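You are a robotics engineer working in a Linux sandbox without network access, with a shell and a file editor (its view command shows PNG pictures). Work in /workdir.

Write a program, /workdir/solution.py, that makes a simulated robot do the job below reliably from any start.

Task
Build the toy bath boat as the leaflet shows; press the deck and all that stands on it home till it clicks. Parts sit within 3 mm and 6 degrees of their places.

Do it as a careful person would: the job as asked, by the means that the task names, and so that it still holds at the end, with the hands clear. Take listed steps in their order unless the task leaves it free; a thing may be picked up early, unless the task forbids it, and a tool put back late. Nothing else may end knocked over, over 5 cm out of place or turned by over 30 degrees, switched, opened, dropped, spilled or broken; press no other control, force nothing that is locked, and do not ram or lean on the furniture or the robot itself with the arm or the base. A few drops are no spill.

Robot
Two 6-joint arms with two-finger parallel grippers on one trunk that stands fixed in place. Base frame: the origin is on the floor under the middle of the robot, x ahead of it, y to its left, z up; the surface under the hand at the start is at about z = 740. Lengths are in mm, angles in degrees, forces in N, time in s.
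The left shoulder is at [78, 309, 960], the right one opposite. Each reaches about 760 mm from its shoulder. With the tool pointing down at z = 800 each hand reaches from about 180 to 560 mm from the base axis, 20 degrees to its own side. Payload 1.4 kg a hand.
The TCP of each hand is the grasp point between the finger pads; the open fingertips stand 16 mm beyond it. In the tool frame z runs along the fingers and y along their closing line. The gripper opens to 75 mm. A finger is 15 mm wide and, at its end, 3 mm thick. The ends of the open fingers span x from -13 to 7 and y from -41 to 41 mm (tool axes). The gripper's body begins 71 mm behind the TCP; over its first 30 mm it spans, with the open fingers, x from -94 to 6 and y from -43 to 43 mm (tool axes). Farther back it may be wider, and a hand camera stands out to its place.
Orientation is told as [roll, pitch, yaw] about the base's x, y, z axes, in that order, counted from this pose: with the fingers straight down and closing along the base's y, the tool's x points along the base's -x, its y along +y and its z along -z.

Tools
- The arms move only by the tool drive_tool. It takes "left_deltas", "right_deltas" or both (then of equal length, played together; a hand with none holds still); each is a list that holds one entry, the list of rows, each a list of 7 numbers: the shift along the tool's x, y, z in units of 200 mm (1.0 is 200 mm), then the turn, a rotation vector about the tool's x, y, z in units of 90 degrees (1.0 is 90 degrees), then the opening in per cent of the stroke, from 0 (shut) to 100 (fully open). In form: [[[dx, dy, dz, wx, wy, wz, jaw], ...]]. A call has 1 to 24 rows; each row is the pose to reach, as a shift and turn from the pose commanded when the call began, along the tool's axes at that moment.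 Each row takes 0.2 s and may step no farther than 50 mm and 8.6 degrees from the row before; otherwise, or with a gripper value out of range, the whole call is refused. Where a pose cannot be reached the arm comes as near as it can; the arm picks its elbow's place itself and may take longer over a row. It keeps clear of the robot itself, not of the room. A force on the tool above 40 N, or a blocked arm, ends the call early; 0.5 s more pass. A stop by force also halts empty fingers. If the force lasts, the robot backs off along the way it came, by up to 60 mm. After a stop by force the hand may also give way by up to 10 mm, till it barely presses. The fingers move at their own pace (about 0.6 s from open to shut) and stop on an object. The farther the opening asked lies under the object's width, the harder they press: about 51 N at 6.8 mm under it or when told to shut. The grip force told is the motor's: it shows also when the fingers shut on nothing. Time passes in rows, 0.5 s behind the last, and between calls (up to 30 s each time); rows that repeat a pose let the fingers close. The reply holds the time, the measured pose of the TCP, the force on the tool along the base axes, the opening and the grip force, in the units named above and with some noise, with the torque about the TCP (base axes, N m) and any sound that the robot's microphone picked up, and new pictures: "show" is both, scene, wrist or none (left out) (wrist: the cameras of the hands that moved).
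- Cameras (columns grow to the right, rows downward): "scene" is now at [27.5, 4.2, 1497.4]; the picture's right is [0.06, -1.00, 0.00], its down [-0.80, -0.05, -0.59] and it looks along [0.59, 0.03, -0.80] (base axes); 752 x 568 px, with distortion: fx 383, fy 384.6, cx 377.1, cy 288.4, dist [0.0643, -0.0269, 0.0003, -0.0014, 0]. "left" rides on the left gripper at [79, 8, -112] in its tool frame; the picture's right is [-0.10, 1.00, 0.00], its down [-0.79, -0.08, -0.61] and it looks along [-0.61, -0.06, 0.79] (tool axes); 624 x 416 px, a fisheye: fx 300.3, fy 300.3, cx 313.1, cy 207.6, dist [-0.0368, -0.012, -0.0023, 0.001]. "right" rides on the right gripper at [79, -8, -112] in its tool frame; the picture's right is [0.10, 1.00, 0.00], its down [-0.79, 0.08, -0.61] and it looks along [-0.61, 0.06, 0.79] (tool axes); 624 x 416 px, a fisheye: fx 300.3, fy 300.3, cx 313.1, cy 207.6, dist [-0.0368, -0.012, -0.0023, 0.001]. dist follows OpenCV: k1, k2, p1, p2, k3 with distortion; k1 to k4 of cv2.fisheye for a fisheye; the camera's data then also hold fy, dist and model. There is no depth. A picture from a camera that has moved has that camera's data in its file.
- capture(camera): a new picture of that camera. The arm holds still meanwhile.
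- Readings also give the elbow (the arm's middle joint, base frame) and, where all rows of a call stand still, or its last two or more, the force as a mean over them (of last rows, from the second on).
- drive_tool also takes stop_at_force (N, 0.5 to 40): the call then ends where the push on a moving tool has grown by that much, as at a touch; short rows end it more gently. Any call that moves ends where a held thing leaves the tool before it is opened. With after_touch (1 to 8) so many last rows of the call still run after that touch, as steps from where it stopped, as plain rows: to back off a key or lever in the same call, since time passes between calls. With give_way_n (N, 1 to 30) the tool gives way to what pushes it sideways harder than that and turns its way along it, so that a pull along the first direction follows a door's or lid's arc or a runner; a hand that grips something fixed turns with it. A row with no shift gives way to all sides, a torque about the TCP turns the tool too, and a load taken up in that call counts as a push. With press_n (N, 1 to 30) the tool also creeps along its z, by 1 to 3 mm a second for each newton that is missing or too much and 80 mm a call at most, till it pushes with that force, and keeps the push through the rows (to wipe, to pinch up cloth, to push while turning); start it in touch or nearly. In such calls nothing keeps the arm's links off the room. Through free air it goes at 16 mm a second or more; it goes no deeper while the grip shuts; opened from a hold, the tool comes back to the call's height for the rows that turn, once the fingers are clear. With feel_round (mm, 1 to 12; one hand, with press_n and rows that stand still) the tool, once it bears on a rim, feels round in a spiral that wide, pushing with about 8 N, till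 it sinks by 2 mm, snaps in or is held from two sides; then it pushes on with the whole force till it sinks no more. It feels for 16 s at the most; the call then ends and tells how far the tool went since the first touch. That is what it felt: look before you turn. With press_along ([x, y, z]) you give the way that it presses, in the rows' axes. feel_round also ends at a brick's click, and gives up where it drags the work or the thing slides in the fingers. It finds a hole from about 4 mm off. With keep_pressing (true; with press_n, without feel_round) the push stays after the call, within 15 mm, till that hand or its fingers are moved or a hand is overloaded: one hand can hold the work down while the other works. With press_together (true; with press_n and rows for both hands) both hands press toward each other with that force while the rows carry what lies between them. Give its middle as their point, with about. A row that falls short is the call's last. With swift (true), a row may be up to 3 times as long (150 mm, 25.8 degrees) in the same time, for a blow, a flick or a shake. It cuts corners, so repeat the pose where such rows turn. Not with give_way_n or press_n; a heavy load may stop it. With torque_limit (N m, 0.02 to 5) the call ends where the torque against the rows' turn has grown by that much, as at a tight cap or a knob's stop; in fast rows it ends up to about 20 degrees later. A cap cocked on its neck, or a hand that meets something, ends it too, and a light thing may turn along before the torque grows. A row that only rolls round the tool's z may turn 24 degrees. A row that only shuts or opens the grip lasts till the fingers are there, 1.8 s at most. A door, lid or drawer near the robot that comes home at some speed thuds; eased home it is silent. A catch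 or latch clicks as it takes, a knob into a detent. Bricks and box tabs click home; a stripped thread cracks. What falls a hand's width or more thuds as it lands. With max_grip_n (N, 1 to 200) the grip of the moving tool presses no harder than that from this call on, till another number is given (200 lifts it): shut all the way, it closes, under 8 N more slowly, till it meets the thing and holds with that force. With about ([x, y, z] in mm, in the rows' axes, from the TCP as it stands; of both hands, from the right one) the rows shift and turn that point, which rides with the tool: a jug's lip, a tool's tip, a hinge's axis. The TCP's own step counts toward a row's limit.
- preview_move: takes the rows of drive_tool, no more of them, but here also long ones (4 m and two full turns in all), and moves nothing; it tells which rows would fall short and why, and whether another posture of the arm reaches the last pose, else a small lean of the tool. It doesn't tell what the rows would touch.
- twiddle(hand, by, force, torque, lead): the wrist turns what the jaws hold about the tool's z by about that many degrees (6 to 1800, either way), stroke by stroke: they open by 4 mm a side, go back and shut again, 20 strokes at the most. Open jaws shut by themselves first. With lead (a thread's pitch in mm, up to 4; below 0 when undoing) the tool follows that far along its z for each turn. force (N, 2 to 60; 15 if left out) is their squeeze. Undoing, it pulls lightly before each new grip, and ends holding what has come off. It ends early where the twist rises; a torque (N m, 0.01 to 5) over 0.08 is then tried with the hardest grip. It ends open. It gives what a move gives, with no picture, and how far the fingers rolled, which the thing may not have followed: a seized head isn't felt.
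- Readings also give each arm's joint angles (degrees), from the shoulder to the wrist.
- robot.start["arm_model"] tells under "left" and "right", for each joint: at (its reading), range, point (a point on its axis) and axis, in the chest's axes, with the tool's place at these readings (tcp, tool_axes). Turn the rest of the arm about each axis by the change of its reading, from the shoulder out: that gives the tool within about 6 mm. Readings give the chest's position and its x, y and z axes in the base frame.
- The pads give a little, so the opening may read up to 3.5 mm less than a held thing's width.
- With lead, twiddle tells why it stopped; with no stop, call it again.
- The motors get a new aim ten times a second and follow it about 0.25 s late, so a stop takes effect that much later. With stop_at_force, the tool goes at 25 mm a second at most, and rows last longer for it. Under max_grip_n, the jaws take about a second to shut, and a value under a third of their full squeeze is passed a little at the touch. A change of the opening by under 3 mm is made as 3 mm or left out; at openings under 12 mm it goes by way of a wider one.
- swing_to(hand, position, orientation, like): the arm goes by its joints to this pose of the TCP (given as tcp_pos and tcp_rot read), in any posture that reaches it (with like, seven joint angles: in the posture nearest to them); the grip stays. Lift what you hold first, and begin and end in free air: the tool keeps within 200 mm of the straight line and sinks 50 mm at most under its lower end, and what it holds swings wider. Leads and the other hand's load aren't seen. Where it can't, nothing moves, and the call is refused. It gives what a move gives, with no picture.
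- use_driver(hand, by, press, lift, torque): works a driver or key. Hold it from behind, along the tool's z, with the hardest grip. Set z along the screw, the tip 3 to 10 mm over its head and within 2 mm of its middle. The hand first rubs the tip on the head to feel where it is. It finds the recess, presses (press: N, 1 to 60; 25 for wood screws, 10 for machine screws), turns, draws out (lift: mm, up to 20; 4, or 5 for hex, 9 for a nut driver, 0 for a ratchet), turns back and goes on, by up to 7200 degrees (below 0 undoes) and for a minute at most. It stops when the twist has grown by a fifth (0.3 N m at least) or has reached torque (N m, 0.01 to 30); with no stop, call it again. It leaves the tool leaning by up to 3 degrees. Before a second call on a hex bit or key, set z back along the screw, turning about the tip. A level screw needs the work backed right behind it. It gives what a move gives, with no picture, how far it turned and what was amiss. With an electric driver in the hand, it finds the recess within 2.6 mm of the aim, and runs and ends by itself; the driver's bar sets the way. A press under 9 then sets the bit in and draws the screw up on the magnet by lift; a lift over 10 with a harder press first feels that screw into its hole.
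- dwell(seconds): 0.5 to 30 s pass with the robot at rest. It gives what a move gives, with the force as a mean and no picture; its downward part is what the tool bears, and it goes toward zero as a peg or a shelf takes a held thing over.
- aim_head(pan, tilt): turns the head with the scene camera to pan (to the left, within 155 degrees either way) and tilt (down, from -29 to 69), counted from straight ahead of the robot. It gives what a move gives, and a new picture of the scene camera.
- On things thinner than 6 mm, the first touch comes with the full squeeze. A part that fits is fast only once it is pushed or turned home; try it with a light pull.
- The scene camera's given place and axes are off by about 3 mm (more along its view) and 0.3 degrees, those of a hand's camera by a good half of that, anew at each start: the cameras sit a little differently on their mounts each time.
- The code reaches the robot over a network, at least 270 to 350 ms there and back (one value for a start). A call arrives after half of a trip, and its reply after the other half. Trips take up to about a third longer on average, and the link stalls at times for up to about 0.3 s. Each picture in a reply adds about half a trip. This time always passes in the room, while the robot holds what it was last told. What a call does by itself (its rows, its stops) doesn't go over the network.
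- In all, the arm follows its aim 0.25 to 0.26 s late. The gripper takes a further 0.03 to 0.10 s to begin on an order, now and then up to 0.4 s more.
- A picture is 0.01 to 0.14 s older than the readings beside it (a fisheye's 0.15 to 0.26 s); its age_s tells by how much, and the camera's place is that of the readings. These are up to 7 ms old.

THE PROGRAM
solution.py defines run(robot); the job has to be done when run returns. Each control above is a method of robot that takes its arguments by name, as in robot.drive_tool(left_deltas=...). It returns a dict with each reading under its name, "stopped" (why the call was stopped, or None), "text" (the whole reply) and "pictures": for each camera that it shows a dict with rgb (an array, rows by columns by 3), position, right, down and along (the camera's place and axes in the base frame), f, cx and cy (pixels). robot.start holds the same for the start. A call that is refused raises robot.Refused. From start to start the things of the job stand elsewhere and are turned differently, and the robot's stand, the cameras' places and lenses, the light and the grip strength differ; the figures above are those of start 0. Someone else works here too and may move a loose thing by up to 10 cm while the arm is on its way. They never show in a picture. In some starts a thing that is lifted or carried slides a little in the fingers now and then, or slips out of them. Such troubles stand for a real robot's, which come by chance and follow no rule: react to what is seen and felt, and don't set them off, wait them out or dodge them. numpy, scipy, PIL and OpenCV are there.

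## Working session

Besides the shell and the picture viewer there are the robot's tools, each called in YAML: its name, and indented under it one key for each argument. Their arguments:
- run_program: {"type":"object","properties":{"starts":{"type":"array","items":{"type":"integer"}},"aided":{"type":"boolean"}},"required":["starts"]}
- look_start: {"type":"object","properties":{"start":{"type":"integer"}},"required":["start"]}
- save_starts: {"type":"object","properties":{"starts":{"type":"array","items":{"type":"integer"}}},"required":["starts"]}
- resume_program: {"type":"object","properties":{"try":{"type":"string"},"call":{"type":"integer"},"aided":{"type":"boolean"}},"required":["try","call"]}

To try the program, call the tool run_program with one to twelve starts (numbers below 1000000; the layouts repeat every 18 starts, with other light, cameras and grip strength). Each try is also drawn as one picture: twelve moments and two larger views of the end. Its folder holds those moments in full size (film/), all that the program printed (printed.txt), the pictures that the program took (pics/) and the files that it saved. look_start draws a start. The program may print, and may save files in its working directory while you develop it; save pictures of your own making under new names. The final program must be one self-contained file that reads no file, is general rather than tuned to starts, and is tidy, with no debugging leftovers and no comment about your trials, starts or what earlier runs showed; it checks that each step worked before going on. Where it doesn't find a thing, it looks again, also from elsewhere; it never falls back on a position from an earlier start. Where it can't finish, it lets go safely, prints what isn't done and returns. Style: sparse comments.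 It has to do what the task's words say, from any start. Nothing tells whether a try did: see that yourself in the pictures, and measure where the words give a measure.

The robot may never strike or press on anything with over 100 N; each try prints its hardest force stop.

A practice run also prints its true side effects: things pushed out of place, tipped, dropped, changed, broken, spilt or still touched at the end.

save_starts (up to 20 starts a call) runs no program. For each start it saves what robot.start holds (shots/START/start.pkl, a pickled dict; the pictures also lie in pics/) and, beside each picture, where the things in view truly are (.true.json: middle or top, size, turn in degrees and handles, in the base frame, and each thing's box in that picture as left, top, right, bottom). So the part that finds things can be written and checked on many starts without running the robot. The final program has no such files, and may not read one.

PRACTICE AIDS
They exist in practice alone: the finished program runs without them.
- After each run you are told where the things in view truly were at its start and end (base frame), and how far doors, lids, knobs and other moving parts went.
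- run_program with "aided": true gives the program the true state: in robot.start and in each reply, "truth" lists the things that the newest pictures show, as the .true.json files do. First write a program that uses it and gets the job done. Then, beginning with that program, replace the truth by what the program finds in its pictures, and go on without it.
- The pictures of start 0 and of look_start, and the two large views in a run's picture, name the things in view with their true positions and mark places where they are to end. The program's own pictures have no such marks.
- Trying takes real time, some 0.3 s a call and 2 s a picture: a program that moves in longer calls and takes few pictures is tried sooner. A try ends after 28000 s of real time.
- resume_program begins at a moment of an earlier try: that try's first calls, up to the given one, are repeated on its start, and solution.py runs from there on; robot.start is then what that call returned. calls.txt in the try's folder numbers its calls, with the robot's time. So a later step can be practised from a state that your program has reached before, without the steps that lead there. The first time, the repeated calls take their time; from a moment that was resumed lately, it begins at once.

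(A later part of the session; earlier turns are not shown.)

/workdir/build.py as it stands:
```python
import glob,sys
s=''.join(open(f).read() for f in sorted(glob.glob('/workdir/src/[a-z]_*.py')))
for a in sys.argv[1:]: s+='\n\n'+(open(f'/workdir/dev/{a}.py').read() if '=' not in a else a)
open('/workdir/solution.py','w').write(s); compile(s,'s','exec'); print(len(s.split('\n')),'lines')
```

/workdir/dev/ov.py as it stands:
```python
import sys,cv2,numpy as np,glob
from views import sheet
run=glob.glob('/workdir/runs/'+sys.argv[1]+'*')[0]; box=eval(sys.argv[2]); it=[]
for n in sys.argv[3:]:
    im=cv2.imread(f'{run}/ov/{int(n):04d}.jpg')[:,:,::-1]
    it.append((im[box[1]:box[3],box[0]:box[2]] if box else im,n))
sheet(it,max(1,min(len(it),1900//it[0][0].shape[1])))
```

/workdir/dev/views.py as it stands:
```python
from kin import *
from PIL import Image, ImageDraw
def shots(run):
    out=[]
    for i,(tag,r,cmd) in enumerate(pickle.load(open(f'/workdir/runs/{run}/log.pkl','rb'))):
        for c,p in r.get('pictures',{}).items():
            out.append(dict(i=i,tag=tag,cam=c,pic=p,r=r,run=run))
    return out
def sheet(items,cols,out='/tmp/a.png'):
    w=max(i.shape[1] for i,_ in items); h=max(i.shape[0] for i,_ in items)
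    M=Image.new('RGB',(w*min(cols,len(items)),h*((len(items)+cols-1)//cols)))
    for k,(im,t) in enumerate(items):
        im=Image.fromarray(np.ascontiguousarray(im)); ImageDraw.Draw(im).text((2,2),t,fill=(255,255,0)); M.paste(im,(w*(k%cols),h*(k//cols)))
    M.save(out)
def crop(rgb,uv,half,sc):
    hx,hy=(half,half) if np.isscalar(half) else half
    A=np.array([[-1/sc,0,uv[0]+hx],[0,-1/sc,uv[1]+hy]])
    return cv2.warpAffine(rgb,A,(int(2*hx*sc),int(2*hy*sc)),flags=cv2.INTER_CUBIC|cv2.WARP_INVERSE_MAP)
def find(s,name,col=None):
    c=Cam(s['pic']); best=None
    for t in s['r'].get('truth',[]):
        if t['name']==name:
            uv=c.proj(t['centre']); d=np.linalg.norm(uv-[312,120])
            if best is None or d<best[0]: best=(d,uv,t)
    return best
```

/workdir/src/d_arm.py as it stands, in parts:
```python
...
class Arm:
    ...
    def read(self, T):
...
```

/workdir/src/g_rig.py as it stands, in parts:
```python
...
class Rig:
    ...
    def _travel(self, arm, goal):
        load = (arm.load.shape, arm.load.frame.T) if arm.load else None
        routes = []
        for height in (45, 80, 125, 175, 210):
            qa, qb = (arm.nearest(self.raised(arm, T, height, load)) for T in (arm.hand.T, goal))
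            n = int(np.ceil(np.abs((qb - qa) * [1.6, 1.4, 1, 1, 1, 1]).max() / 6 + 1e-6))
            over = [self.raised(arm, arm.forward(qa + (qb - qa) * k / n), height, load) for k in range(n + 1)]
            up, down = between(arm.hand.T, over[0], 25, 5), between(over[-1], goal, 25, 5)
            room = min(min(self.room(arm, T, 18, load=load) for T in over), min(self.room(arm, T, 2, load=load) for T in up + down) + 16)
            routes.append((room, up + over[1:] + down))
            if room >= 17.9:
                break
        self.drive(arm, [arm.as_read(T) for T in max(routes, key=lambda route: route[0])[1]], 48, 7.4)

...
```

```bash
cd /workdir && python - <<'E'
def sub(f,a,b):
    s=open(f).read(); assert s.count(a)==1,(f,a,s.count(a)); open(f,'w').write(s.replace(a,b))
sub('src/g_rig.py','''        routes = []
        for height in (45, 80, 125, 175, 210):''','''        routes, blind = [], len(self.known) < len(self.parts)
        for height in (45, 80, 125, 175, 210)[2 * blind:]:''')
E
python build.py spy
```

```text
2027 lines
```

run_program:
  starts: [10,8,11,2,0,3]
  aided: true

```text
start 10: the program ran to its end; ended at 2015 s after 1233 calls; force stops 0; side effects: none; picture: runs/016_start10/film.png
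truly, at the start (base frame, mm): red boat hull middle [299.0, -169.0, 760.0], turned 133.0 degrees; steel ballast block middle [289.0, 103.0, 749.0], turned 87.0 degrees; green paddle axle middle [627.0, 194.0, 765.0], turned 102.0 degrees; orange life ring middle [448.0, 169.0, 744.0], turned 176.0 degrees; orange life ring middle [481.0, 75.0, 744.0], turned 150.0 degrees; beige boat deck middle [560.0, -74.0, 757.0], turned -31.0 degrees; black bollard middle [564.0, 65.0, 748.0], turned 135.0 degrees; black bollard middle [328.0, 174.0, 748.0], turned -80.0 degrees; white cabin middle [264.0, -480.0, 758.0], turned 162.0 degrees; blue wheelhouse middle [515.0, -219.0, 753.0], turned -176.0 degrees; red roof middle [335.0, -405.0, 749.0], turned 124.0 degrees; green beacon middle [368.0, -292.0, 749.0], turned -82.0 degrees; white mast middle [417.0, -367.0, 795.0], turned -58.0 degrees; blue pennant middle [555.0, -298.0, 744.0], turned -7.0 degrees; yellow smokestack middle [494.0, -279.0, 749.0], turned -94.0 degrees; yellow smokestack middle [443.0, -239.0, 749.0], turned 54.0 degrees
truly, at the end (base frame, mm): red boat hull middle [322.0, -4.0, 760.0], turned 179.0 degrees; green paddle axle middle [336.0, -5.0, 769.0], turned 179.0 degrees; orange life ring middle [401.0, -6.0, 800.0], turned -31.0 degrees; beige boat deck middle [322.0, -4.0, 790.0], turned 179.0 degrees; black bollard middle [281.0, 13.0, 794.0], turned -126.0 degrees; black bollard middle [280.0, -19.0, 794.0], turned -13.0 degrees; white cabin middle [339.0, -5.0, 804.0], turned 179.0 degrees; blue wheelhouse middle [315.0, -4.0, 830.0], turned -1.0 degrees; red roof middle [315.0, -4.0, 850.0], turned 179.0 degrees; green beacon middle [315.0, -4.0, 860.0], turned -69.0 degrees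; white mast middle [250.0, -2.0, 831.0], turned 2.0 degrees; blue pennant middle [264.0, -3.0, 877.0], turned 179.0 degrees; yellow smokestack middle [343.0, -5.0, 834.0], turned -175.0 degrees; yellow smokestack middle [367.0, -5.0, 834.0], turned 167.0 degrees; peg board middle [437.0, -400.0, 750.0], turned -57.0 degrees
Setback: the cabin does not come to stand within reach
The boat is built.

start 8: the program ran to its end; ended at 924 s after 526 calls; force stops 0; side effects: none; picture: runs/016_start8/film.png
truly, at the start (base frame, mm): red boat hull middle [500.0, 33.0, 760.0], turned -84.0 degrees; steel ballast block middle [410.0, 165.0, 749.0], turned 172.0 degrees; green paddle axle middle [658.0, 335.0, 765.0], turned 50.0 degrees; orange life ring middle [435.0, 266.0, 744.0], turned -90.0 degrees; orange life ring middle [360.0, 347.0, 744.0], turned -139.0 degrees; beige boat deck middle [597.0, 132.0, 757.0], turned -91.0 degrees; black bollard middle [560.0, 398.0, 748.0], turned -120.0 degrees; black bollard middle [477.0, 324.0, 748.0], turned -108.0 degrees; white cabin middle [376.0, 13.0, 758.0], turned 159.0 degrees; blue wheelhouse middle [444.0, -163.0, 753.0], turned 89.0 degrees; red roof middle [419.0, -93.0, 749.0], turned -16.0 degrees; green beacon middle [660.0, 55.0, 749.0], turned -35.0 degrees; white mast middle [657.0, -84.0, 795.0], turned -123.0 degrees; blue pennant middle [288.0, -213.0, 744.0], turned 6.0 degrees; yellow smokestack middle [471.0, -263.0, 749.0], turned 126.0 degrees; yellow smokestack middle [493.0, -349.0, 749.0], turned 148.0 degrees
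truly, at the end (base frame, mm): red boat hull middle [330.0, -7.0, 760.0], turned 179.0 degrees; green paddle axle middle [344.0, -6.0, 769.0], turned -1.0 degrees; orange life ring middle [435.0, 266.0, 744.0], turned -90.0 degrees; orange life ring middle [360.0, 347.0, 744.0], turned -139.0 degrees; beige boat deck middle [329.0, -7.0, 790.0], turned 179.0 degrees; black bollard middle [307.0, 159.0, 748.0], turned -31.0 degrees; black bollard middle [288.0, -22.0, 794.0], turned -23.0 degrees; white cabin middle [311.0, -359.0, 758.0], turned 165.0 degrees; blue wheelhouse middle [444.0, -163.0, 753.0], turned 89.0 degrees; red roof middle [419.0, -93.0, 749.0], turned -16.0 degrees; green beacon middle [660.0, 55.0, 749.0], turned -35.0 degrees; white mast middle [657.0, -84.0, 795.0], turned -123.0 degrees; blue pennant middle [288.0, -213.0, 744.0], turned 6.0 degrees; yellow smokestack middle [471.0, -263.0, 749.0], turned 126.0 degrees; yellow smokestack middle [493.0, -349.0, 749.0], turned 148.0 degrees
Setback: the hull is not where it was
Setback: the hull is not where it was
Setback: the bollard is not where it was
Setback: the hull is not where it was
Setback: the hull is not where it was
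Setback: the hull is not where it was
Not fitted: starboard bollard, lower ring, upper ring, cabin, aft stack, fore stack, wheelhouse, roof, beacon, mast, pennant

start 11: the program ran to its end; ended at 1713 s after 1014 calls; force stops 0; side effects: none; picture: runs/016_start11/film.png
truly, at the start (base frame, mm): red boat hull middle [463.0, 33.0, 760.0], turned -93.0 degrees; steel ballast block middle [360.0, 85.0, 749.0], turned 120.0 degrees; green paddle axle middle [673.0, 21.0, 765.0], turned -130.0 degrees; orange life ring middle [334.0, 306.0, 744.0], turned 9.0 degrees; orange life ring middle [556.0, 299.0, 744.0], turned 119.0 degrees; beige boat deck middle [554.0, 82.0, 757.0], turned -86.0 degrees; black bollard middle [411.0, 237.0, 748.0], turned -168.0 degrees; black bollard middle [310.0, 93.0, 748.0], turned 116.0 degrees; white cabin middle [309.0, -63.0, 758.0], turned -46.0 degrees; blue wheelhouse middle [465.0, 217.0, 753.0], turned 149.0 degrees; red roof middle [410.0, -138.0, 749.0], turned 161.0 degrees; green beacon middle [367.0, -316.0, 749.0], turned -77.0 degrees; white mast middle [604.0, -132.0, 795.0], turned -70.0 degrees; blue pennant middle [509.0, -227.0, 744.0], turned 30.0 degrees; yellow smokestack middle [335.0, -266.0, 749.0], turned 109.0 degrees; yellow smokestack middle [466.0, -148.0, 749.0], turned 112.0 degrees
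truly, at the end (base frame, mm): red boat hull middle [324.0, 7.0, 760.0], turned 180.0 degrees; green paddle axle middle [339.0, 6.0, 769.0], turned 179.0 degrees; orange life ring middle [403.0, 7.0, 800.0], turned 65.0 degrees; beige boat deck middle [324.0, 7.0, 790.0], turned 180.0 degrees; black bollard middle [283.0, 24.0, 794.0], turned -59.0 degrees; black bollard middle [283.0, -8.0, 794.0], turned -118.0 degrees; white cabin middle [342.0, 7.0, 804.0], turned 179.0 degrees; blue wheelhouse middle [318.0, 7.0, 830.0], turned 179.0 degrees; red roof middle [318.0, 7.0, 850.0], turned 179.0 degrees; green beacon middle [318.0, 7.0, 860.0], turned -8.0 degrees; white mast middle [253.0, 8.0, 831.0], turned -102.0 degrees; blue pennant middle [249.0, -6.0, 877.0], turned 75.0 degrees; yellow smokestack middle [346.0, 7.0, 834.0], turned -176.0 degrees; yellow smokestack middle [370.0, 7.0, 834.0], turned -174.0 degrees
The boat is built.

start 2: the program ran to its end; ended at 2027 s after 1198 calls; force stops 0; side effects: none; picture: runs/016_start2/film.png
truly, at the start (base frame, mm): red boat hull middle [363.0, 205.0, 760.0], turned -178.0 degrees; steel ballast block middle [477.0, 332.0, 749.0], turned 56.0 degrees; green paddle axle middle [455.0, 533.0, 765.0], turned -8.0 degrees; orange life ring middle [651.0, 315.0, 744.0], turned -92.0 degrees; orange life ring middle [449.0, 625.0, 744.0], turned 142.0 degrees; beige boat deck middle [569.0, 248.0, 757.0], turned -91.0 degrees; black bollard middle [502.0, 393.0, 748.0], turned -59.0 degrees; black bollard middle [421.0, 310.0, 748.0], turned 154.0 degrees; white cabin middle [440.0, 107.0, 758.0], turned 12.0 degrees; blue wheelhouse middle [720.0, 255.0, 753.0], turned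 35.0 degrees; red roof middle [643.0, 223.0, 749.0], turned -20.0 degrees; green beacon middle [358.0, -56.0, 749.0], turned -49.0 degrees; white mast middle [546.0, 5.0, 795.0], turned -103.0 degrees; blue pennant middle [631.0, -41.0, 744.0], turned -145.0 degrees; yellow smokestack middle [335.0, 124.0, 749.0], turned -103.0 degrees; yellow smokestack middle [447.0, -35.0, 749.0], turned 158.0 degrees
truly, at the end (base frame, mm): red boat hull middle [322.0, 6.0, 760.0], turned -180.0 degrees; green paddle axle middle [336.0, 5.0, 769.0], turned -180.0 degrees; orange life ring middle [401.0, 6.0, 800.0], turned 43.0 degrees; beige boat deck middle [322.0, 6.0, 790.0], turned -180.0 degrees; black bollard middle [280.0, 21.0, 794.0], turned -5.0 degrees; black bollard middle [280.0, -11.0, 794.0], turned -121.0 degrees; white cabin middle [339.0, 6.0, 804.0], turned -179.0 degrees; blue wheelhouse middle [315.0, 5.0, 830.0], turned -180.0 degrees; red roof middle [315.0, 5.0, 850.0], turned 0.0 degrees; green beacon middle [315.0, 5.0, 860.0], turned -10.0 degrees; white mast middle [250.0, 5.0, 831.0], turned -67.0 degrees; blue pennant middle [257.0, -7.0, 877.0], turned 120.0 degrees; yellow smokestack middle [367.0, 6.0, 834.0], turned -159.0 degrees; yellow smokestack middle [343.0, 6.0, 834.0], turned -171.0 degrees
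Setback: the beacon is not where it seemed
Setback: the hull is not where it was
Setback: the hull is not where it was
The boat is built.

start 0: the program ran to its end; ended at 929 s after 564 calls; force stops 0; side effects: none; picture: runs/016_start0/film.png
truly, at the start (base frame, mm): red boat hull middle [695.0, -118.0, 760.0], turned -90.0 degrees; steel ballast block middle [665.0, 218.0, 749.0], turned 8.0 degrees; green paddle axle middle [433.0, 284.0, 765.0], turned -171.0 degrees; orange life ring middle [523.0, 191.0, 744.0], turned 127.0 degrees; orange life ring middle [510.0, 319.0, 744.0], turned 38.0 degrees; beige boat deck middle [407.0, 94.0, 757.0], turned -5.0 degrees; black bollard middle [393.0, 183.0, 748.0], turned 130.0 degrees; black bollard middle [462.0, 194.0, 748.0], turned 57.0 degrees; white cabin middle [578.0, -5.0, 758.0], turned -112.0 degrees; blue wheelhouse middle [379.0, -94.0, 753.0], turned 20.0 degrees; red roof middle [459.0, -115.0, 749.0], turned -25.0 degrees; green beacon middle [479.0, -236.0, 749.0], turned -42.0 degrees; white mast middle [587.0, -119.0, 795.0], turned -118.0 degrees; blue pennant middle [725.0, -271.0, 744.0], turned -158.0 degrees; yellow smokestack middle [369.0, -301.0, 749.0], turned 113.0 degrees; yellow smokestack middle [569.0, -411.0, 749.0], turned 60.0 degrees
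truly, at the end (base frame, mm): red boat hull middle [322.0, -7.0, 760.0], turned 179.0 degrees; green paddle axle middle [337.0, -6.0, 769.0], turned 179.0 degrees; orange life ring middle [523.0, 191.0, 744.0], turned 127.0 degrees; orange life ring middle [510.0, 319.0, 744.0], turned 38.0 degrees; beige boat deck middle [322.0, -7.0, 790.0], turned 179.0 degrees; black bollard middle [280.0, -22.0, 794.0], turned -113.0 degrees; black bollard middle [303.0, 158.0, 748.0], turned -161.0 degrees; white cabin middle [578.0, -5.0, 758.0], turned -112.0 degrees; blue wheelhouse middle [379.0, -94.0, 753.0], turned 20.0 degrees; red roof middle [459.0, -115.0, 749.0], turned -25.0 degrees; green beacon middle [479.0, -236.0, 749.0], turned -42.0 degrees; white mast middle [583.0, -117.0, 795.0], turned -116.0 degrees; blue pennant middle [725.0, -271.0, 744.0], turned -158.0 degrees; yellow smokestack middle [369.0, -301.0, 749.0], turned 113.0 degrees; yellow smokestack middle [569.0, -411.0, 749.0], turned 60.0 degrees
Setback: the hull is not where it was
Setback: the hull is not where it was
Setback: the hull is not where it was
Setback: the hull is not where it was
Setback: the hull is not where it was
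Setback: the hull is not where it was
Not fitted: starboard bollard, lower ring, upper ring, cabin, aft stack, fore stack, wheelhouse, roof, beacon, mast, pennant

start 3: the program ran to its end; ended at 3593 s after 2099 calls; force stops 0; side effects: none; picture: runs/016_start3/film.png
truly, at the start (base frame, mm): red boat hull middle [353.0, 207.0, 760.0], turned -160.0 degrees; steel ballast block middle [507.0, 556.0, 749.0], turned 69.0 degrees; green paddle axle middle [508.0, 414.0, 765.0], turned -129.0 degrees; orange life ring middle [680.0, 62.0, 744.0], turned 81.0 degrees; orange life ring middle [425.0, 493.0, 744.0], turned 93.0 degrees; beige boat deck middle [515.0, 73.0, 757.0], turned -96.0 degrees; black bollard middle [566.0, 228.0, 748.0], turned 45.0 degrees; black bollard middle [439.0, 308.0, 748.0], turned 149.0 degrees; white cabin middle [405.0, -8.0, 758.0], turned -80.0 degrees; blue wheelhouse middle [503.0, -111.0, 753.0], turned 85.0 degrees; red roof middle [624.0, 195.0, 749.0], turned 91.0 degrees; green beacon middle [581.0, -264.0, 749.0], turned -166.0 degrees; white mast middle [608.0, -76.0, 795.0], turned -81.0 degrees; blue pennant middle [470.0, -245.0, 744.0], turned -74.0 degrees; yellow smokestack middle [758.0, 71.0, 749.0], turned 42.0 degrees; yellow smokestack middle [425.0, -124.0, 749.0], turned 16.0 degrees
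truly, at the end (base frame, mm): red boat hull middle [327.0, 2.0, 760.0], turned -177.0 degrees; green paddle axle middle [341.0, 3.0, 769.0], turned -177.0 degrees; orange life ring middle [406.0, 7.0, 800.0], turned -157.0 degrees; beige boat deck middle [327.0, 2.0, 790.0], turned -177.0 degrees; black bollard middle [284.0, 16.0, 794.0], turned 160.0 degrees; black bollard middle [286.0, -16.0, 794.0], turned -121.0 degrees; white cabin middle [344.0, 3.0, 804.0], turned -177.0 degrees; blue wheelhouse middle [470.0, 200.0, 756.0], turned 76.0 degrees; red roof middle [624.0, 195.0, 749.0], turned 91.0 degrees; green beacon middle [581.0, -264.0, 749.0], turned -166.0 degrees; white mast middle [608.0, -76.0, 795.0], turned -81.0 degrees; blue pennant middle [470.0, -245.0, 744.0], turned -74.0 degrees; yellow smokestack middle [779.0, 43.0, 749.0], turned 133.0 degrees; yellow smokestack middle [372.0, 5.0, 834.0], turned 174.0 degrees
Setback: the fore stack does not come to stand within reach
Setback: the fore stack does not come to stand within reach
Setback: the fore stack does not come to stand within reach
Setback: the fore stack does not come to stand within reach
Setback: the fore stack does not come to stand within reach
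Setback: the fore stack does not come to stand within reach
Not fitted: fore stack, wheelhouse, roof, beacon, mast, pennant
```

```bash
cd /workdir; grep -n "FIT starboard" runs/016_start8/log.txt | head -2; awk '/FIT port/{f=1} f' runs/016_start8/log.txt | cut -c1-220 | head -50
```

```text
187:FIT starboard bollard
205:FIT starboard bollard
FIT port bollard
  look 309 hand hull=0.6 axle=0.2 boll*=1.0  held [-0.8 -0.1 -0.9 -0.   0.  -0. ] sd[0.3 0.2 0.3 0.4 0.6 2.8] true-est [-1.4 -0.7 -0. ] tilt 1 yaw -22.0/74
  settle 313 miss 0.9
  look 314 hand hull=0.4 axle=0.1 boll*=0.7  held [-0.7 -0.1 -0.9  0.   0.1 -0. ] sd[0.3 0.2 0.3 0.4 0.6 2.8] true-est [-1.6 -0.1  0.1] tilt 1 yaw -23.0/74
  settle 318 miss 0.7
  lower 326 left 2.5 F[0.1 0.5 3.7] lead[ 0.1  0.3 -9.1] at[-0.2  0.7  1.   0.1 -0.1 -0.1]
  press 327 6 F[ 0.2 -0.9  4.7] lead[ -0.8   4.  -13.9] at[-1.7  0.   0.8 -0.1  0.1  0. ]
   !! call 328 None ['heard: snap']
  press 328 12 F[-0.8  2.   9.8] lead[  0.9   9.2 -26.6] at[-1.6 -0.5 -0.7 -0.4  0.1 -0. ]
  press 329 1.0 F[ 2.8 -3.9  0.9] lead[ 0.   0.9 -3.3] at[-1.6 -0.2  0.2 -0.2 -0.1  0.1]
  look 332 hand hull=0.4 axle=0.3 
DONE port bollard support 0.7589922159918157  true-est [-0.4 -0.8 -0.3] tilt 0 yaw -22.0/75 hull  true-est [-1.6 -0.7  0.1] tilt 0 yaw 180.0/-180
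  look 335 scene hull=0.8 boll=0.2 
INSPECT bollard call 335 [564.4 400.1 748. ]
  look 337 hand  
  found 337 bollard [564.7 399.4 748. ] up [-0. -0.  1.] support 0.95  true-est [-4.7 -1.4 -0. ] tilt 0 yaw -120.0/-11
PICK bollard call 337 t=600.7 left at[564.7 399.4 748. ] z-axis[-0. -0. -1.] q[-16.  68.  49.  63.  90.  93.] hold(0, 0, 13) pad(0.0, 0.0, 5.5) open 27.0 -> [286.8  14.1 786.2] up[-0.  0.  1.] q[47. 36. 98. 46. 90. 46.]
  look 339 hand  
  settle 341 miss 1.4
  look 342 hand  
  settle 346 miss 0.8
  look 349 hand boll*=0.9  held [ 1.  -0.  -1.4  0.  -0.  -0.3] sd[0.4 0.2 0.5 0.4 0.6 2.8] true-est [-5.  -2.6 -0.2] tilt 0 yaw -120.0/-11
  width 13.2
FIT starboard bollard
  look 353 hand hull=0.2 axle=0.3 boll*=1.0  held [ 0.9  0.  -1.4  0.  -0.  -0.3] sd[0.3 0.2 0.5 0.4 0.6 2.8] true-est [-1.2 -0.3 -0. ] tilt 1 yaw 131.0/-120
PRINT Setback: the hull is not where it was
  look 356 hand hull=0.8 boll*=1.0  held [ 1.   0.  -1.6  0.   0.1 -0.3] sd[0.3 0.2 0.4 0.4 0.6 2.8] true-est [-2.2 -2.1 -0.6] tilt 0 yaw 87.0/-165
  settle 358 miss 0.9
  lower 364 left 2.3 F[0.1 0.1 7.9] lead[-1.9  1.2 -9.8] at[ -23.1 -146.7  -45.3   -0.2   -0.1  -44.4]
  look 367 hand hull=0.8 
  look 370 scene hull=0.7 boll=0.2 
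INSPECT bollard call 370 [310.3 159.6 748. ]
  look 373 hand hull=0.9 axle=0.2 
  found 373 bollard [310.2 159.6 748. ] up [ 0. -0.  1.] support 0.98  true-est [-2.2 -1.6 -0. ] tilt 0 yaw 86.0/-165
PICK bollard call 373 t=664.1 left at[310.2 159.6 748. ] z-axis[-0.  0. -1.] q[ 31.  32. 119.  29.  90. -14.] hold(0, 0, 13) pad(0.0, 0.0, 5.5) open 27.0 -> [287.4  14.  786. ] up[0. 0. 1.] q[46. 36. 98. 45. 90. 46.]
  look 375 hand hull=0.8 axle=0.2 
  settle 377 miss 1.0
  look 378 hand hull=0.9 
  settle 382 miss 0.5
  look 385 hand hull=0.9 axle=0.0 boll*=0.8  held [-0.1 -0.   0.   0.1  0.2  0.1] sd[0.3 0.3 0.3 0.5 0.6 2.8] true-est [-2.3 -1.3  0.3] tilt 0 yaw 86.0/-165
  width 13.4
FIT starboard bollard
  look 389 hand hull=0.3 axle=0.3 boll*=0.9  held [-0.1 -0.   0.   0.1  0.1  0.1] sd[0.3 0.2 0.3 0.4 0.6 2.8] true-est [-1.  -1.2 -0.1] tilt 0 yaw 131.0/-120
PRINT Setback: the hull is not where it was
  look 392 hand hull=0.9 boll*=1.0  held [-0.   0.  -0.   0.1  0.2  0.1] sd[0.3 0.2 0.3 0.4 0.6 2.8] true-est [-2.2 -2.1 -0.1] tilt 1 yaw 86.0/-165
  settle 394 miss 1.3
  lower 400 left 1.7 F[-2.8  1.1  6.4] lead[  1.   -1.9 -10.5] at[ -21.3 -147.4  -44.7   -0.5   -0.8  -44.9]
  look 403 hand hull=0.9 
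  look 406 scene hull=0.7 boll=0.2 
INSPECT bollard call 406 [308.8 160.6 748. ]
```

```bash
cd /workdir/dev && python ov.py 016_start8 150,200,1100,832 314 353 
```

```text
(no output)
```

View /tmp/a.png

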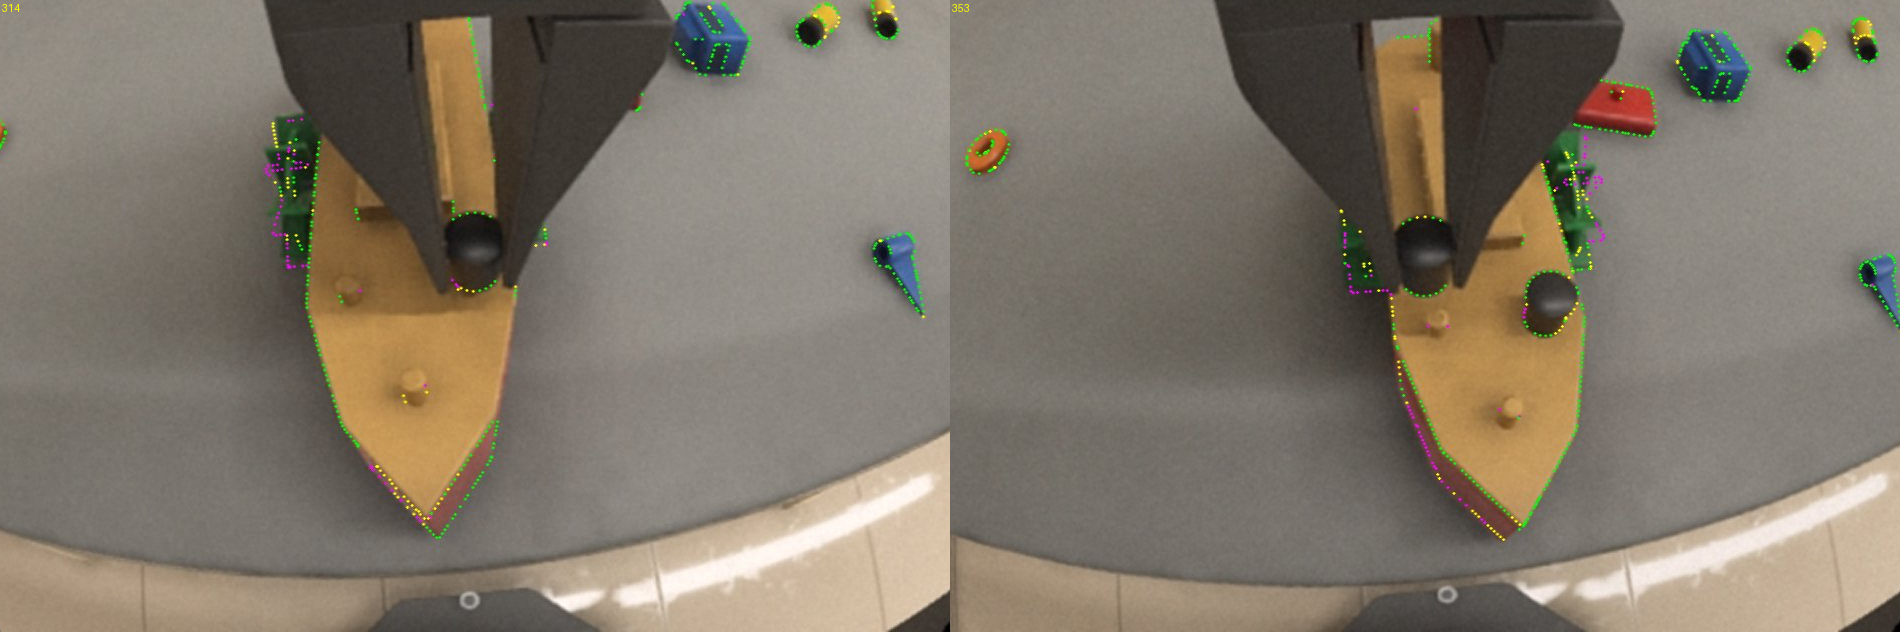

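```bash
cd /workdir && grep -E "PICK|INSPECT|found|PRINT|DONE|DRAG" runs/016_start10/log.txt | grep -E "cabin|wheelh|pennant|mast" | cut -c1-250
```

```text
  found 7 mast [ 419.5 -367.2  794.8] up [0. 0. 1.] support 0.9  true-est [-2.5  0.2  0.2] tilt 0 yaw -58.0/122
  found 7 cabin [ 267.5 -482.4  758. ] up [ 0. -0.  1.] support 0.67  true-est [-3.5  2.4 -0. ] tilt 0 yaw 162.0/162
  found 7 wheelhouse [ 517.  -218.6  753. ] up [-1.  0. -0.] support 0.92  true-est [-2.  -0.4 -0. ] tilt 90 yaw -176.0/-43
  found 7 pennant [ 557.3 -298.1  743.8] up [ 0.2 -1.   0. ] support 0.98  true-est [-2.3  0.1  0.2] tilt 90 yaw -7.0/-4
INSPECT cabin call 453 [ 266.8 -484.3  758. ]
  found 455 cabin [ 267.  -484.6  758.1] up [-0. -0.  1.] support 0.98  true-est [-3.   4.6 -0.1] tilt 0 yaw 162.0/162
PICK cabin call 455 t=771.7 right at[ 267.  -484.6  758.1] z-axis[-0.2  0.1 -1. ] q[-37.  36. 112.  42.  93. -19.] hold(0, 0, 22) pad(0.0, 0.0, 5.5) open 52.0 -> [ 270. -200.  740.] up[0. 0. 1.] q[ 30.  30. 124.  36.  93. -15.]
INSPECT cabin call 481 [ 270.  -200.2  758.1]
  found 483 cabin [ 270.  -200.1  758.1] up [0. 0. 1.] support 0.98  true-est [-3.   1.1 -0.1] tilt 0 yaw -135.0/-135
PICK cabin call 483 t=812.9 right at[ 270.  -200.1  758.1] z-axis[-0.1 -0.1 -1. ] q[ 30.  30. 123.  36.  93. -15.] hold(0, 0, 22) pad(0.0, 0.0, 5.5) open 52.0 -> [ 270. -200.  740.] up[0. 0. 1.] q[ 30.  30. 124.  36.  93. -15.]
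INSPECT cabin call 508 [ 269.7 -200.4  758.1]
  found 510 cabin [ 269.8 -200.4  758.1] up [-0.  0.  1.] support 0.97  true-est [-2.8  0.4 -0.1] tilt 0 yaw -135.0/-135
PICK cabin call 510 t=849.4 right at[ 269.8 -200.4  758.1] z-axis[-0.1 -0.1 -1. ] q[ 30.  30. 124.  36.  93. -15.] hold(0, 0, 22) pad(0.0, 0.0, 5.5) open 52.0 -> [ 270. -200.  740.] up[0. 0. 1.] q[ 30.  30. 124.  36.  93. -15.]
INSPECT cabin call 537 [ 270.2 -198.9  758.1]
  found 539 cabin [ 270.3 -198.8  758.1] up [-0.  0.  1.] support 0.97  true-est [-3.3  0.8 -0.1] tilt 0 yaw -135.0/-135
PICK cabin call 539 t=888.0 right at[ 270.3 -198.8  758.1] z-axis[-0.1 -0.1 -1. ] q[ 30.  30. 123.  36.  93. -15.] hold(0, 0, 22) pad(0.0, 0.0, 5.5) open 52.0 -> [ 270. -200.  740.] up[0. 0. 1.] q[ 30.  30. 124.  36.  93. -15.]
INSPECT cabin call 564 [ 269.6 -199.5  758.1]
  found 566 cabin [ 269.9 -199.6  758.1] up [-0.  0.  1.] support 0.97  true-est [-2.9  1.6 -0.1] tilt 0 yaw -135.0/-135
PICK cabin call 566 t=923.6 right at[ 269.9 -199.6  758.1] z-axis[-0.1 -0.1 -1. ] q[ 30.  30. 123.  36.  93. -15.] hold(0, 0, 22) pad(0.0, 0.0, 5.5) open 52.0 -> [ 270. -200.  740.] up[0. 0. 1.] q[ 30.  30. 124.  36.  93. -15.]
INSPECT cabin call 591 [ 270.1 -200.4  758.1]
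  found 593 cabin [ 270.1 -200.3  758.1] up [0. 0. 1.] support 0.97  true-est [-3.1  1.3 -0.1] tilt 0 yaw -135.0/-135
PICK cabin call 593 t=959.9 right at[ 270.1 -200.3  758.1] z-axis[-0.1 -0.1 -1. ] q[ 30.  30. 124.  36.  93. -15.] hold(0, 0, 22) pad(0.0, 0.0, 5.5) open 52.0 -> [ 270. -200.  740.] up[0. 0. 1.] q[ 30.  30. 124.  36.  93. -15.]
INSPECT cabin call 619 [ 270.  -200.   758.1]
  found 621 cabin [ 270.  -199.8  758.1] up [-0.  0.  1.] support 0.97  true-est [-2.   0.8 -0.1] tilt 0 yaw -135.0/-135
PICK cabin call 621 t=997.6 right at[ 270.  -199.8  758.1] z-axis[-0.1 -0.1 -1. ] q[ 30.  30. 123.  36.  93. -15.] hold(0, 0, 22) pad(0.0, 0.0, 5.5) open 52.0 -> [ 270. -200.  740.] up[0. 0. 1.] q[ 30.  30. 124.  36.  93. -15.]
INSPECT cabin call 646 [ 270.5 -200.3  758.1]
  found 648 cabin [ 270.5 -200.2  758.1] up [0. 0. 1.] support 0.97  true-est [-2.5  1.2 -0.1] tilt 0 yaw -135.0/-135
PICK cabin call 648 t=1033.9 right at[ 270.5 -200.2  758.1] z-axis[-0.1 -0.1 -1. ] q[ 30.  30. 123.  36.  93. -15.] hold(0, 0, 22) pad(0.0, 0.0, 5.5) open 52.0 -> [ 270. -200.  740.] up[0. 0. 1.] q[ 30.  30. 124.  36.  93. -15.]
PRINT Setback: the cabin does not come to stand within reach
INSPECT cabin call 676 [ 266.9 -196.   758.1]
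  found 679 cabin [ 266.8 -195.7  758.1] up [0. 0. 1.] support 0.97  true-est [-2.8  1.7 -0.1] tilt 0 yaw -136.0/-135
PICK cabin call 679 t=1083.3 left at[ 266.8 -195.7  758.1] z-axis[ 0. -0. -1.] q[ 63.  73.  38.  69.  90. 107.] hold(0, 0, 22) pad(0.0, 0.0, 5.5) open 52.0 -> [342.7  -3.1 785.8] up[-0. -0.  1.] q[43. 46. 78. 56. 91. 42.]
DONE cabin support 0.8035913289223158  true-est [-1.9 -0.4 -0.4] tilt 0 yaw 178.0/179 hull  true-est [-2.8 -0.3  0.2] tilt 0 yaw 178.0/179
INSPECT wheelhouse call 912 [ 518.4 -219.9  752.8]
  found 914 wheelhouse [ 517.8 -219.8  753.1] up [ 1. -0.  0.] support 0.97  true-est [-2.8  0.8 -0.1] tilt 90 yaw -176.0/21
PICK wheelhouse call 914 t=1507.3 right at[ 517.8 -219.8  753.1] z-axis[ 0.8  0.1 -0.6] q[ 12.  38. 132. -45.  96.   4.] hold(0, 0, 19) pad(3.2, 0.0, 12.0) open 48.0 -> [ 470.  -199.9  740. ] up[0. 0. 1.] q[-6. 53. 93. 38. 55. 83.]
INSPECT wheelhouse call 941 [ 472.1 -198.4  756. ]
  found 944 wheelhouse [ 472.3 -198.1  756. ] up [ 0. -0.  1.] support 0.72  true-est [-4.3  0.1 -0. ] tilt 0 yaw -90.0/90
PICK wheelhouse call 944 t=1557.4 right at[ 472.3 -198.1  756. ] z-axis[ 0.  0. -1.] q[ 8. 45. 93. 42. 90. 98.] hold(0, 0, 19) pad(0.0, 0.0, 5.5) open 48.0 -> [317.5  -2.6 815.1] up[-0. -0.  1.] q[44. 39. 85. 56. 90. 46.]
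DONE wheelhouse support 0.820213051904385  true-est [-1.6  0.4 -1.3] tilt 0 yaw -2.0/179 hull  true-est [-2.6 -0.1 -0.1] tilt 0 yaw 178.0/179
INSPECT mast call 1076 [ 420.9 -369.3  795. ]
  found 1078 mast [ 421.  -369.1  795. ] up [-0. -0.  1.] support 0.93  true-est [-4.   2.1  0. ] tilt 0 yaw -58.0/119
PICK mast call 1078 t=1771.6 right at[ 421.  -369.1  795. ] z-axis[ 0. -0. -1.] q[-16.  37.  97.  46.  90.  45.] hold(0, 0, 46) pad(0.0, 0.0, 5.5) open 21.4 -> [252.4  -2.9 786.1] up[ 0. -0.  1.] q[ 51.  29. 101.  49.  89.  53.]
DONE mast support 0.8280758721519772  true-est [-2.3  1.3 -0.1] tilt 0 yaw 2.0/179 hull  true-est [-2.3  0.3  0. ] tilt 0 yaw 179.0/179
INSPECT pennant call 1122 [ 559.5 -299.4  744. ]
  found 1124 pennant [ 560.1 -299.3  743.8] up [0.2 1.  0. ] support 1.0  true-est [-5.1  1.3  0.2] tilt 90 yaw -7.0/-7
PICK pennant call 1124 t=1847.0 right at[ 560.1 -299.3  743.8] z-axis[ 0.3 -0.  -0.9] q[ 0. 59. 68. 35. 92.  6.] hold(0, 0, 10.5) pad(3.2, 0.0, 12.0) open 33.0 -> [ 486.1 -206.9  746. ] up[ 0.2  1.  -0. ] q[ 13.  45.  93.  36. 108.  73.]
INSPECT pennant call 1150 [ 471.  -199.3  743.8]
  found 1152 pennant [ 470.6 -198.8  743.8] up [0.2 1.  0. ] support 1.0  true-est [-4.6  0.8  0.2] tilt 90 yaw -61.0/-60
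PICK pennant call 1152 t=1888.2 right at[ 470.6 -198.8  743.8] z-axis[ 0.5  0.6 -0.6] q[ -2.  38. 128. -27.  53.  -8.] hold(0, 0, 14) pad(4.9, 0.0, 14.0) open 18.0 -> [ 458.5 -208.3  740.8] up[0.  0.1 1. ] q[ -7.  49. 101.  31.  57.  82.]
INSPECT pennant call 1184 [ 469.7 -198.3  750.5]
  found 1187 pennant [ 469.8 -199.2  750.5] up [-0. -0.  1.] support 0.95  true-est [-4.8  1.2 -0.5] tilt 0 yaw -147.0/-147
PICK pennant call 1187 t=1946.1 right at[ 469.8 -199.2  750.5] z-axis[-0.  0. -1.] q[ 15.  52.  80.  48.  90. -18.] hold(0, 0, 14) pad(0.0, 0.0, 5.5) open 24.0 -> [252.2  -3.5 866.3] up[-0. -0.  1.] q[51. 26. 94. 60. 90. 52.]
DONE pennant support 0.8467432950191571  true-est [-2.1  0.6  0.1] tilt 0 yaw 179.0/-180 hull  true-est [-2.6  0.6  0.1] tilt 0 yaw 179.0/179
```

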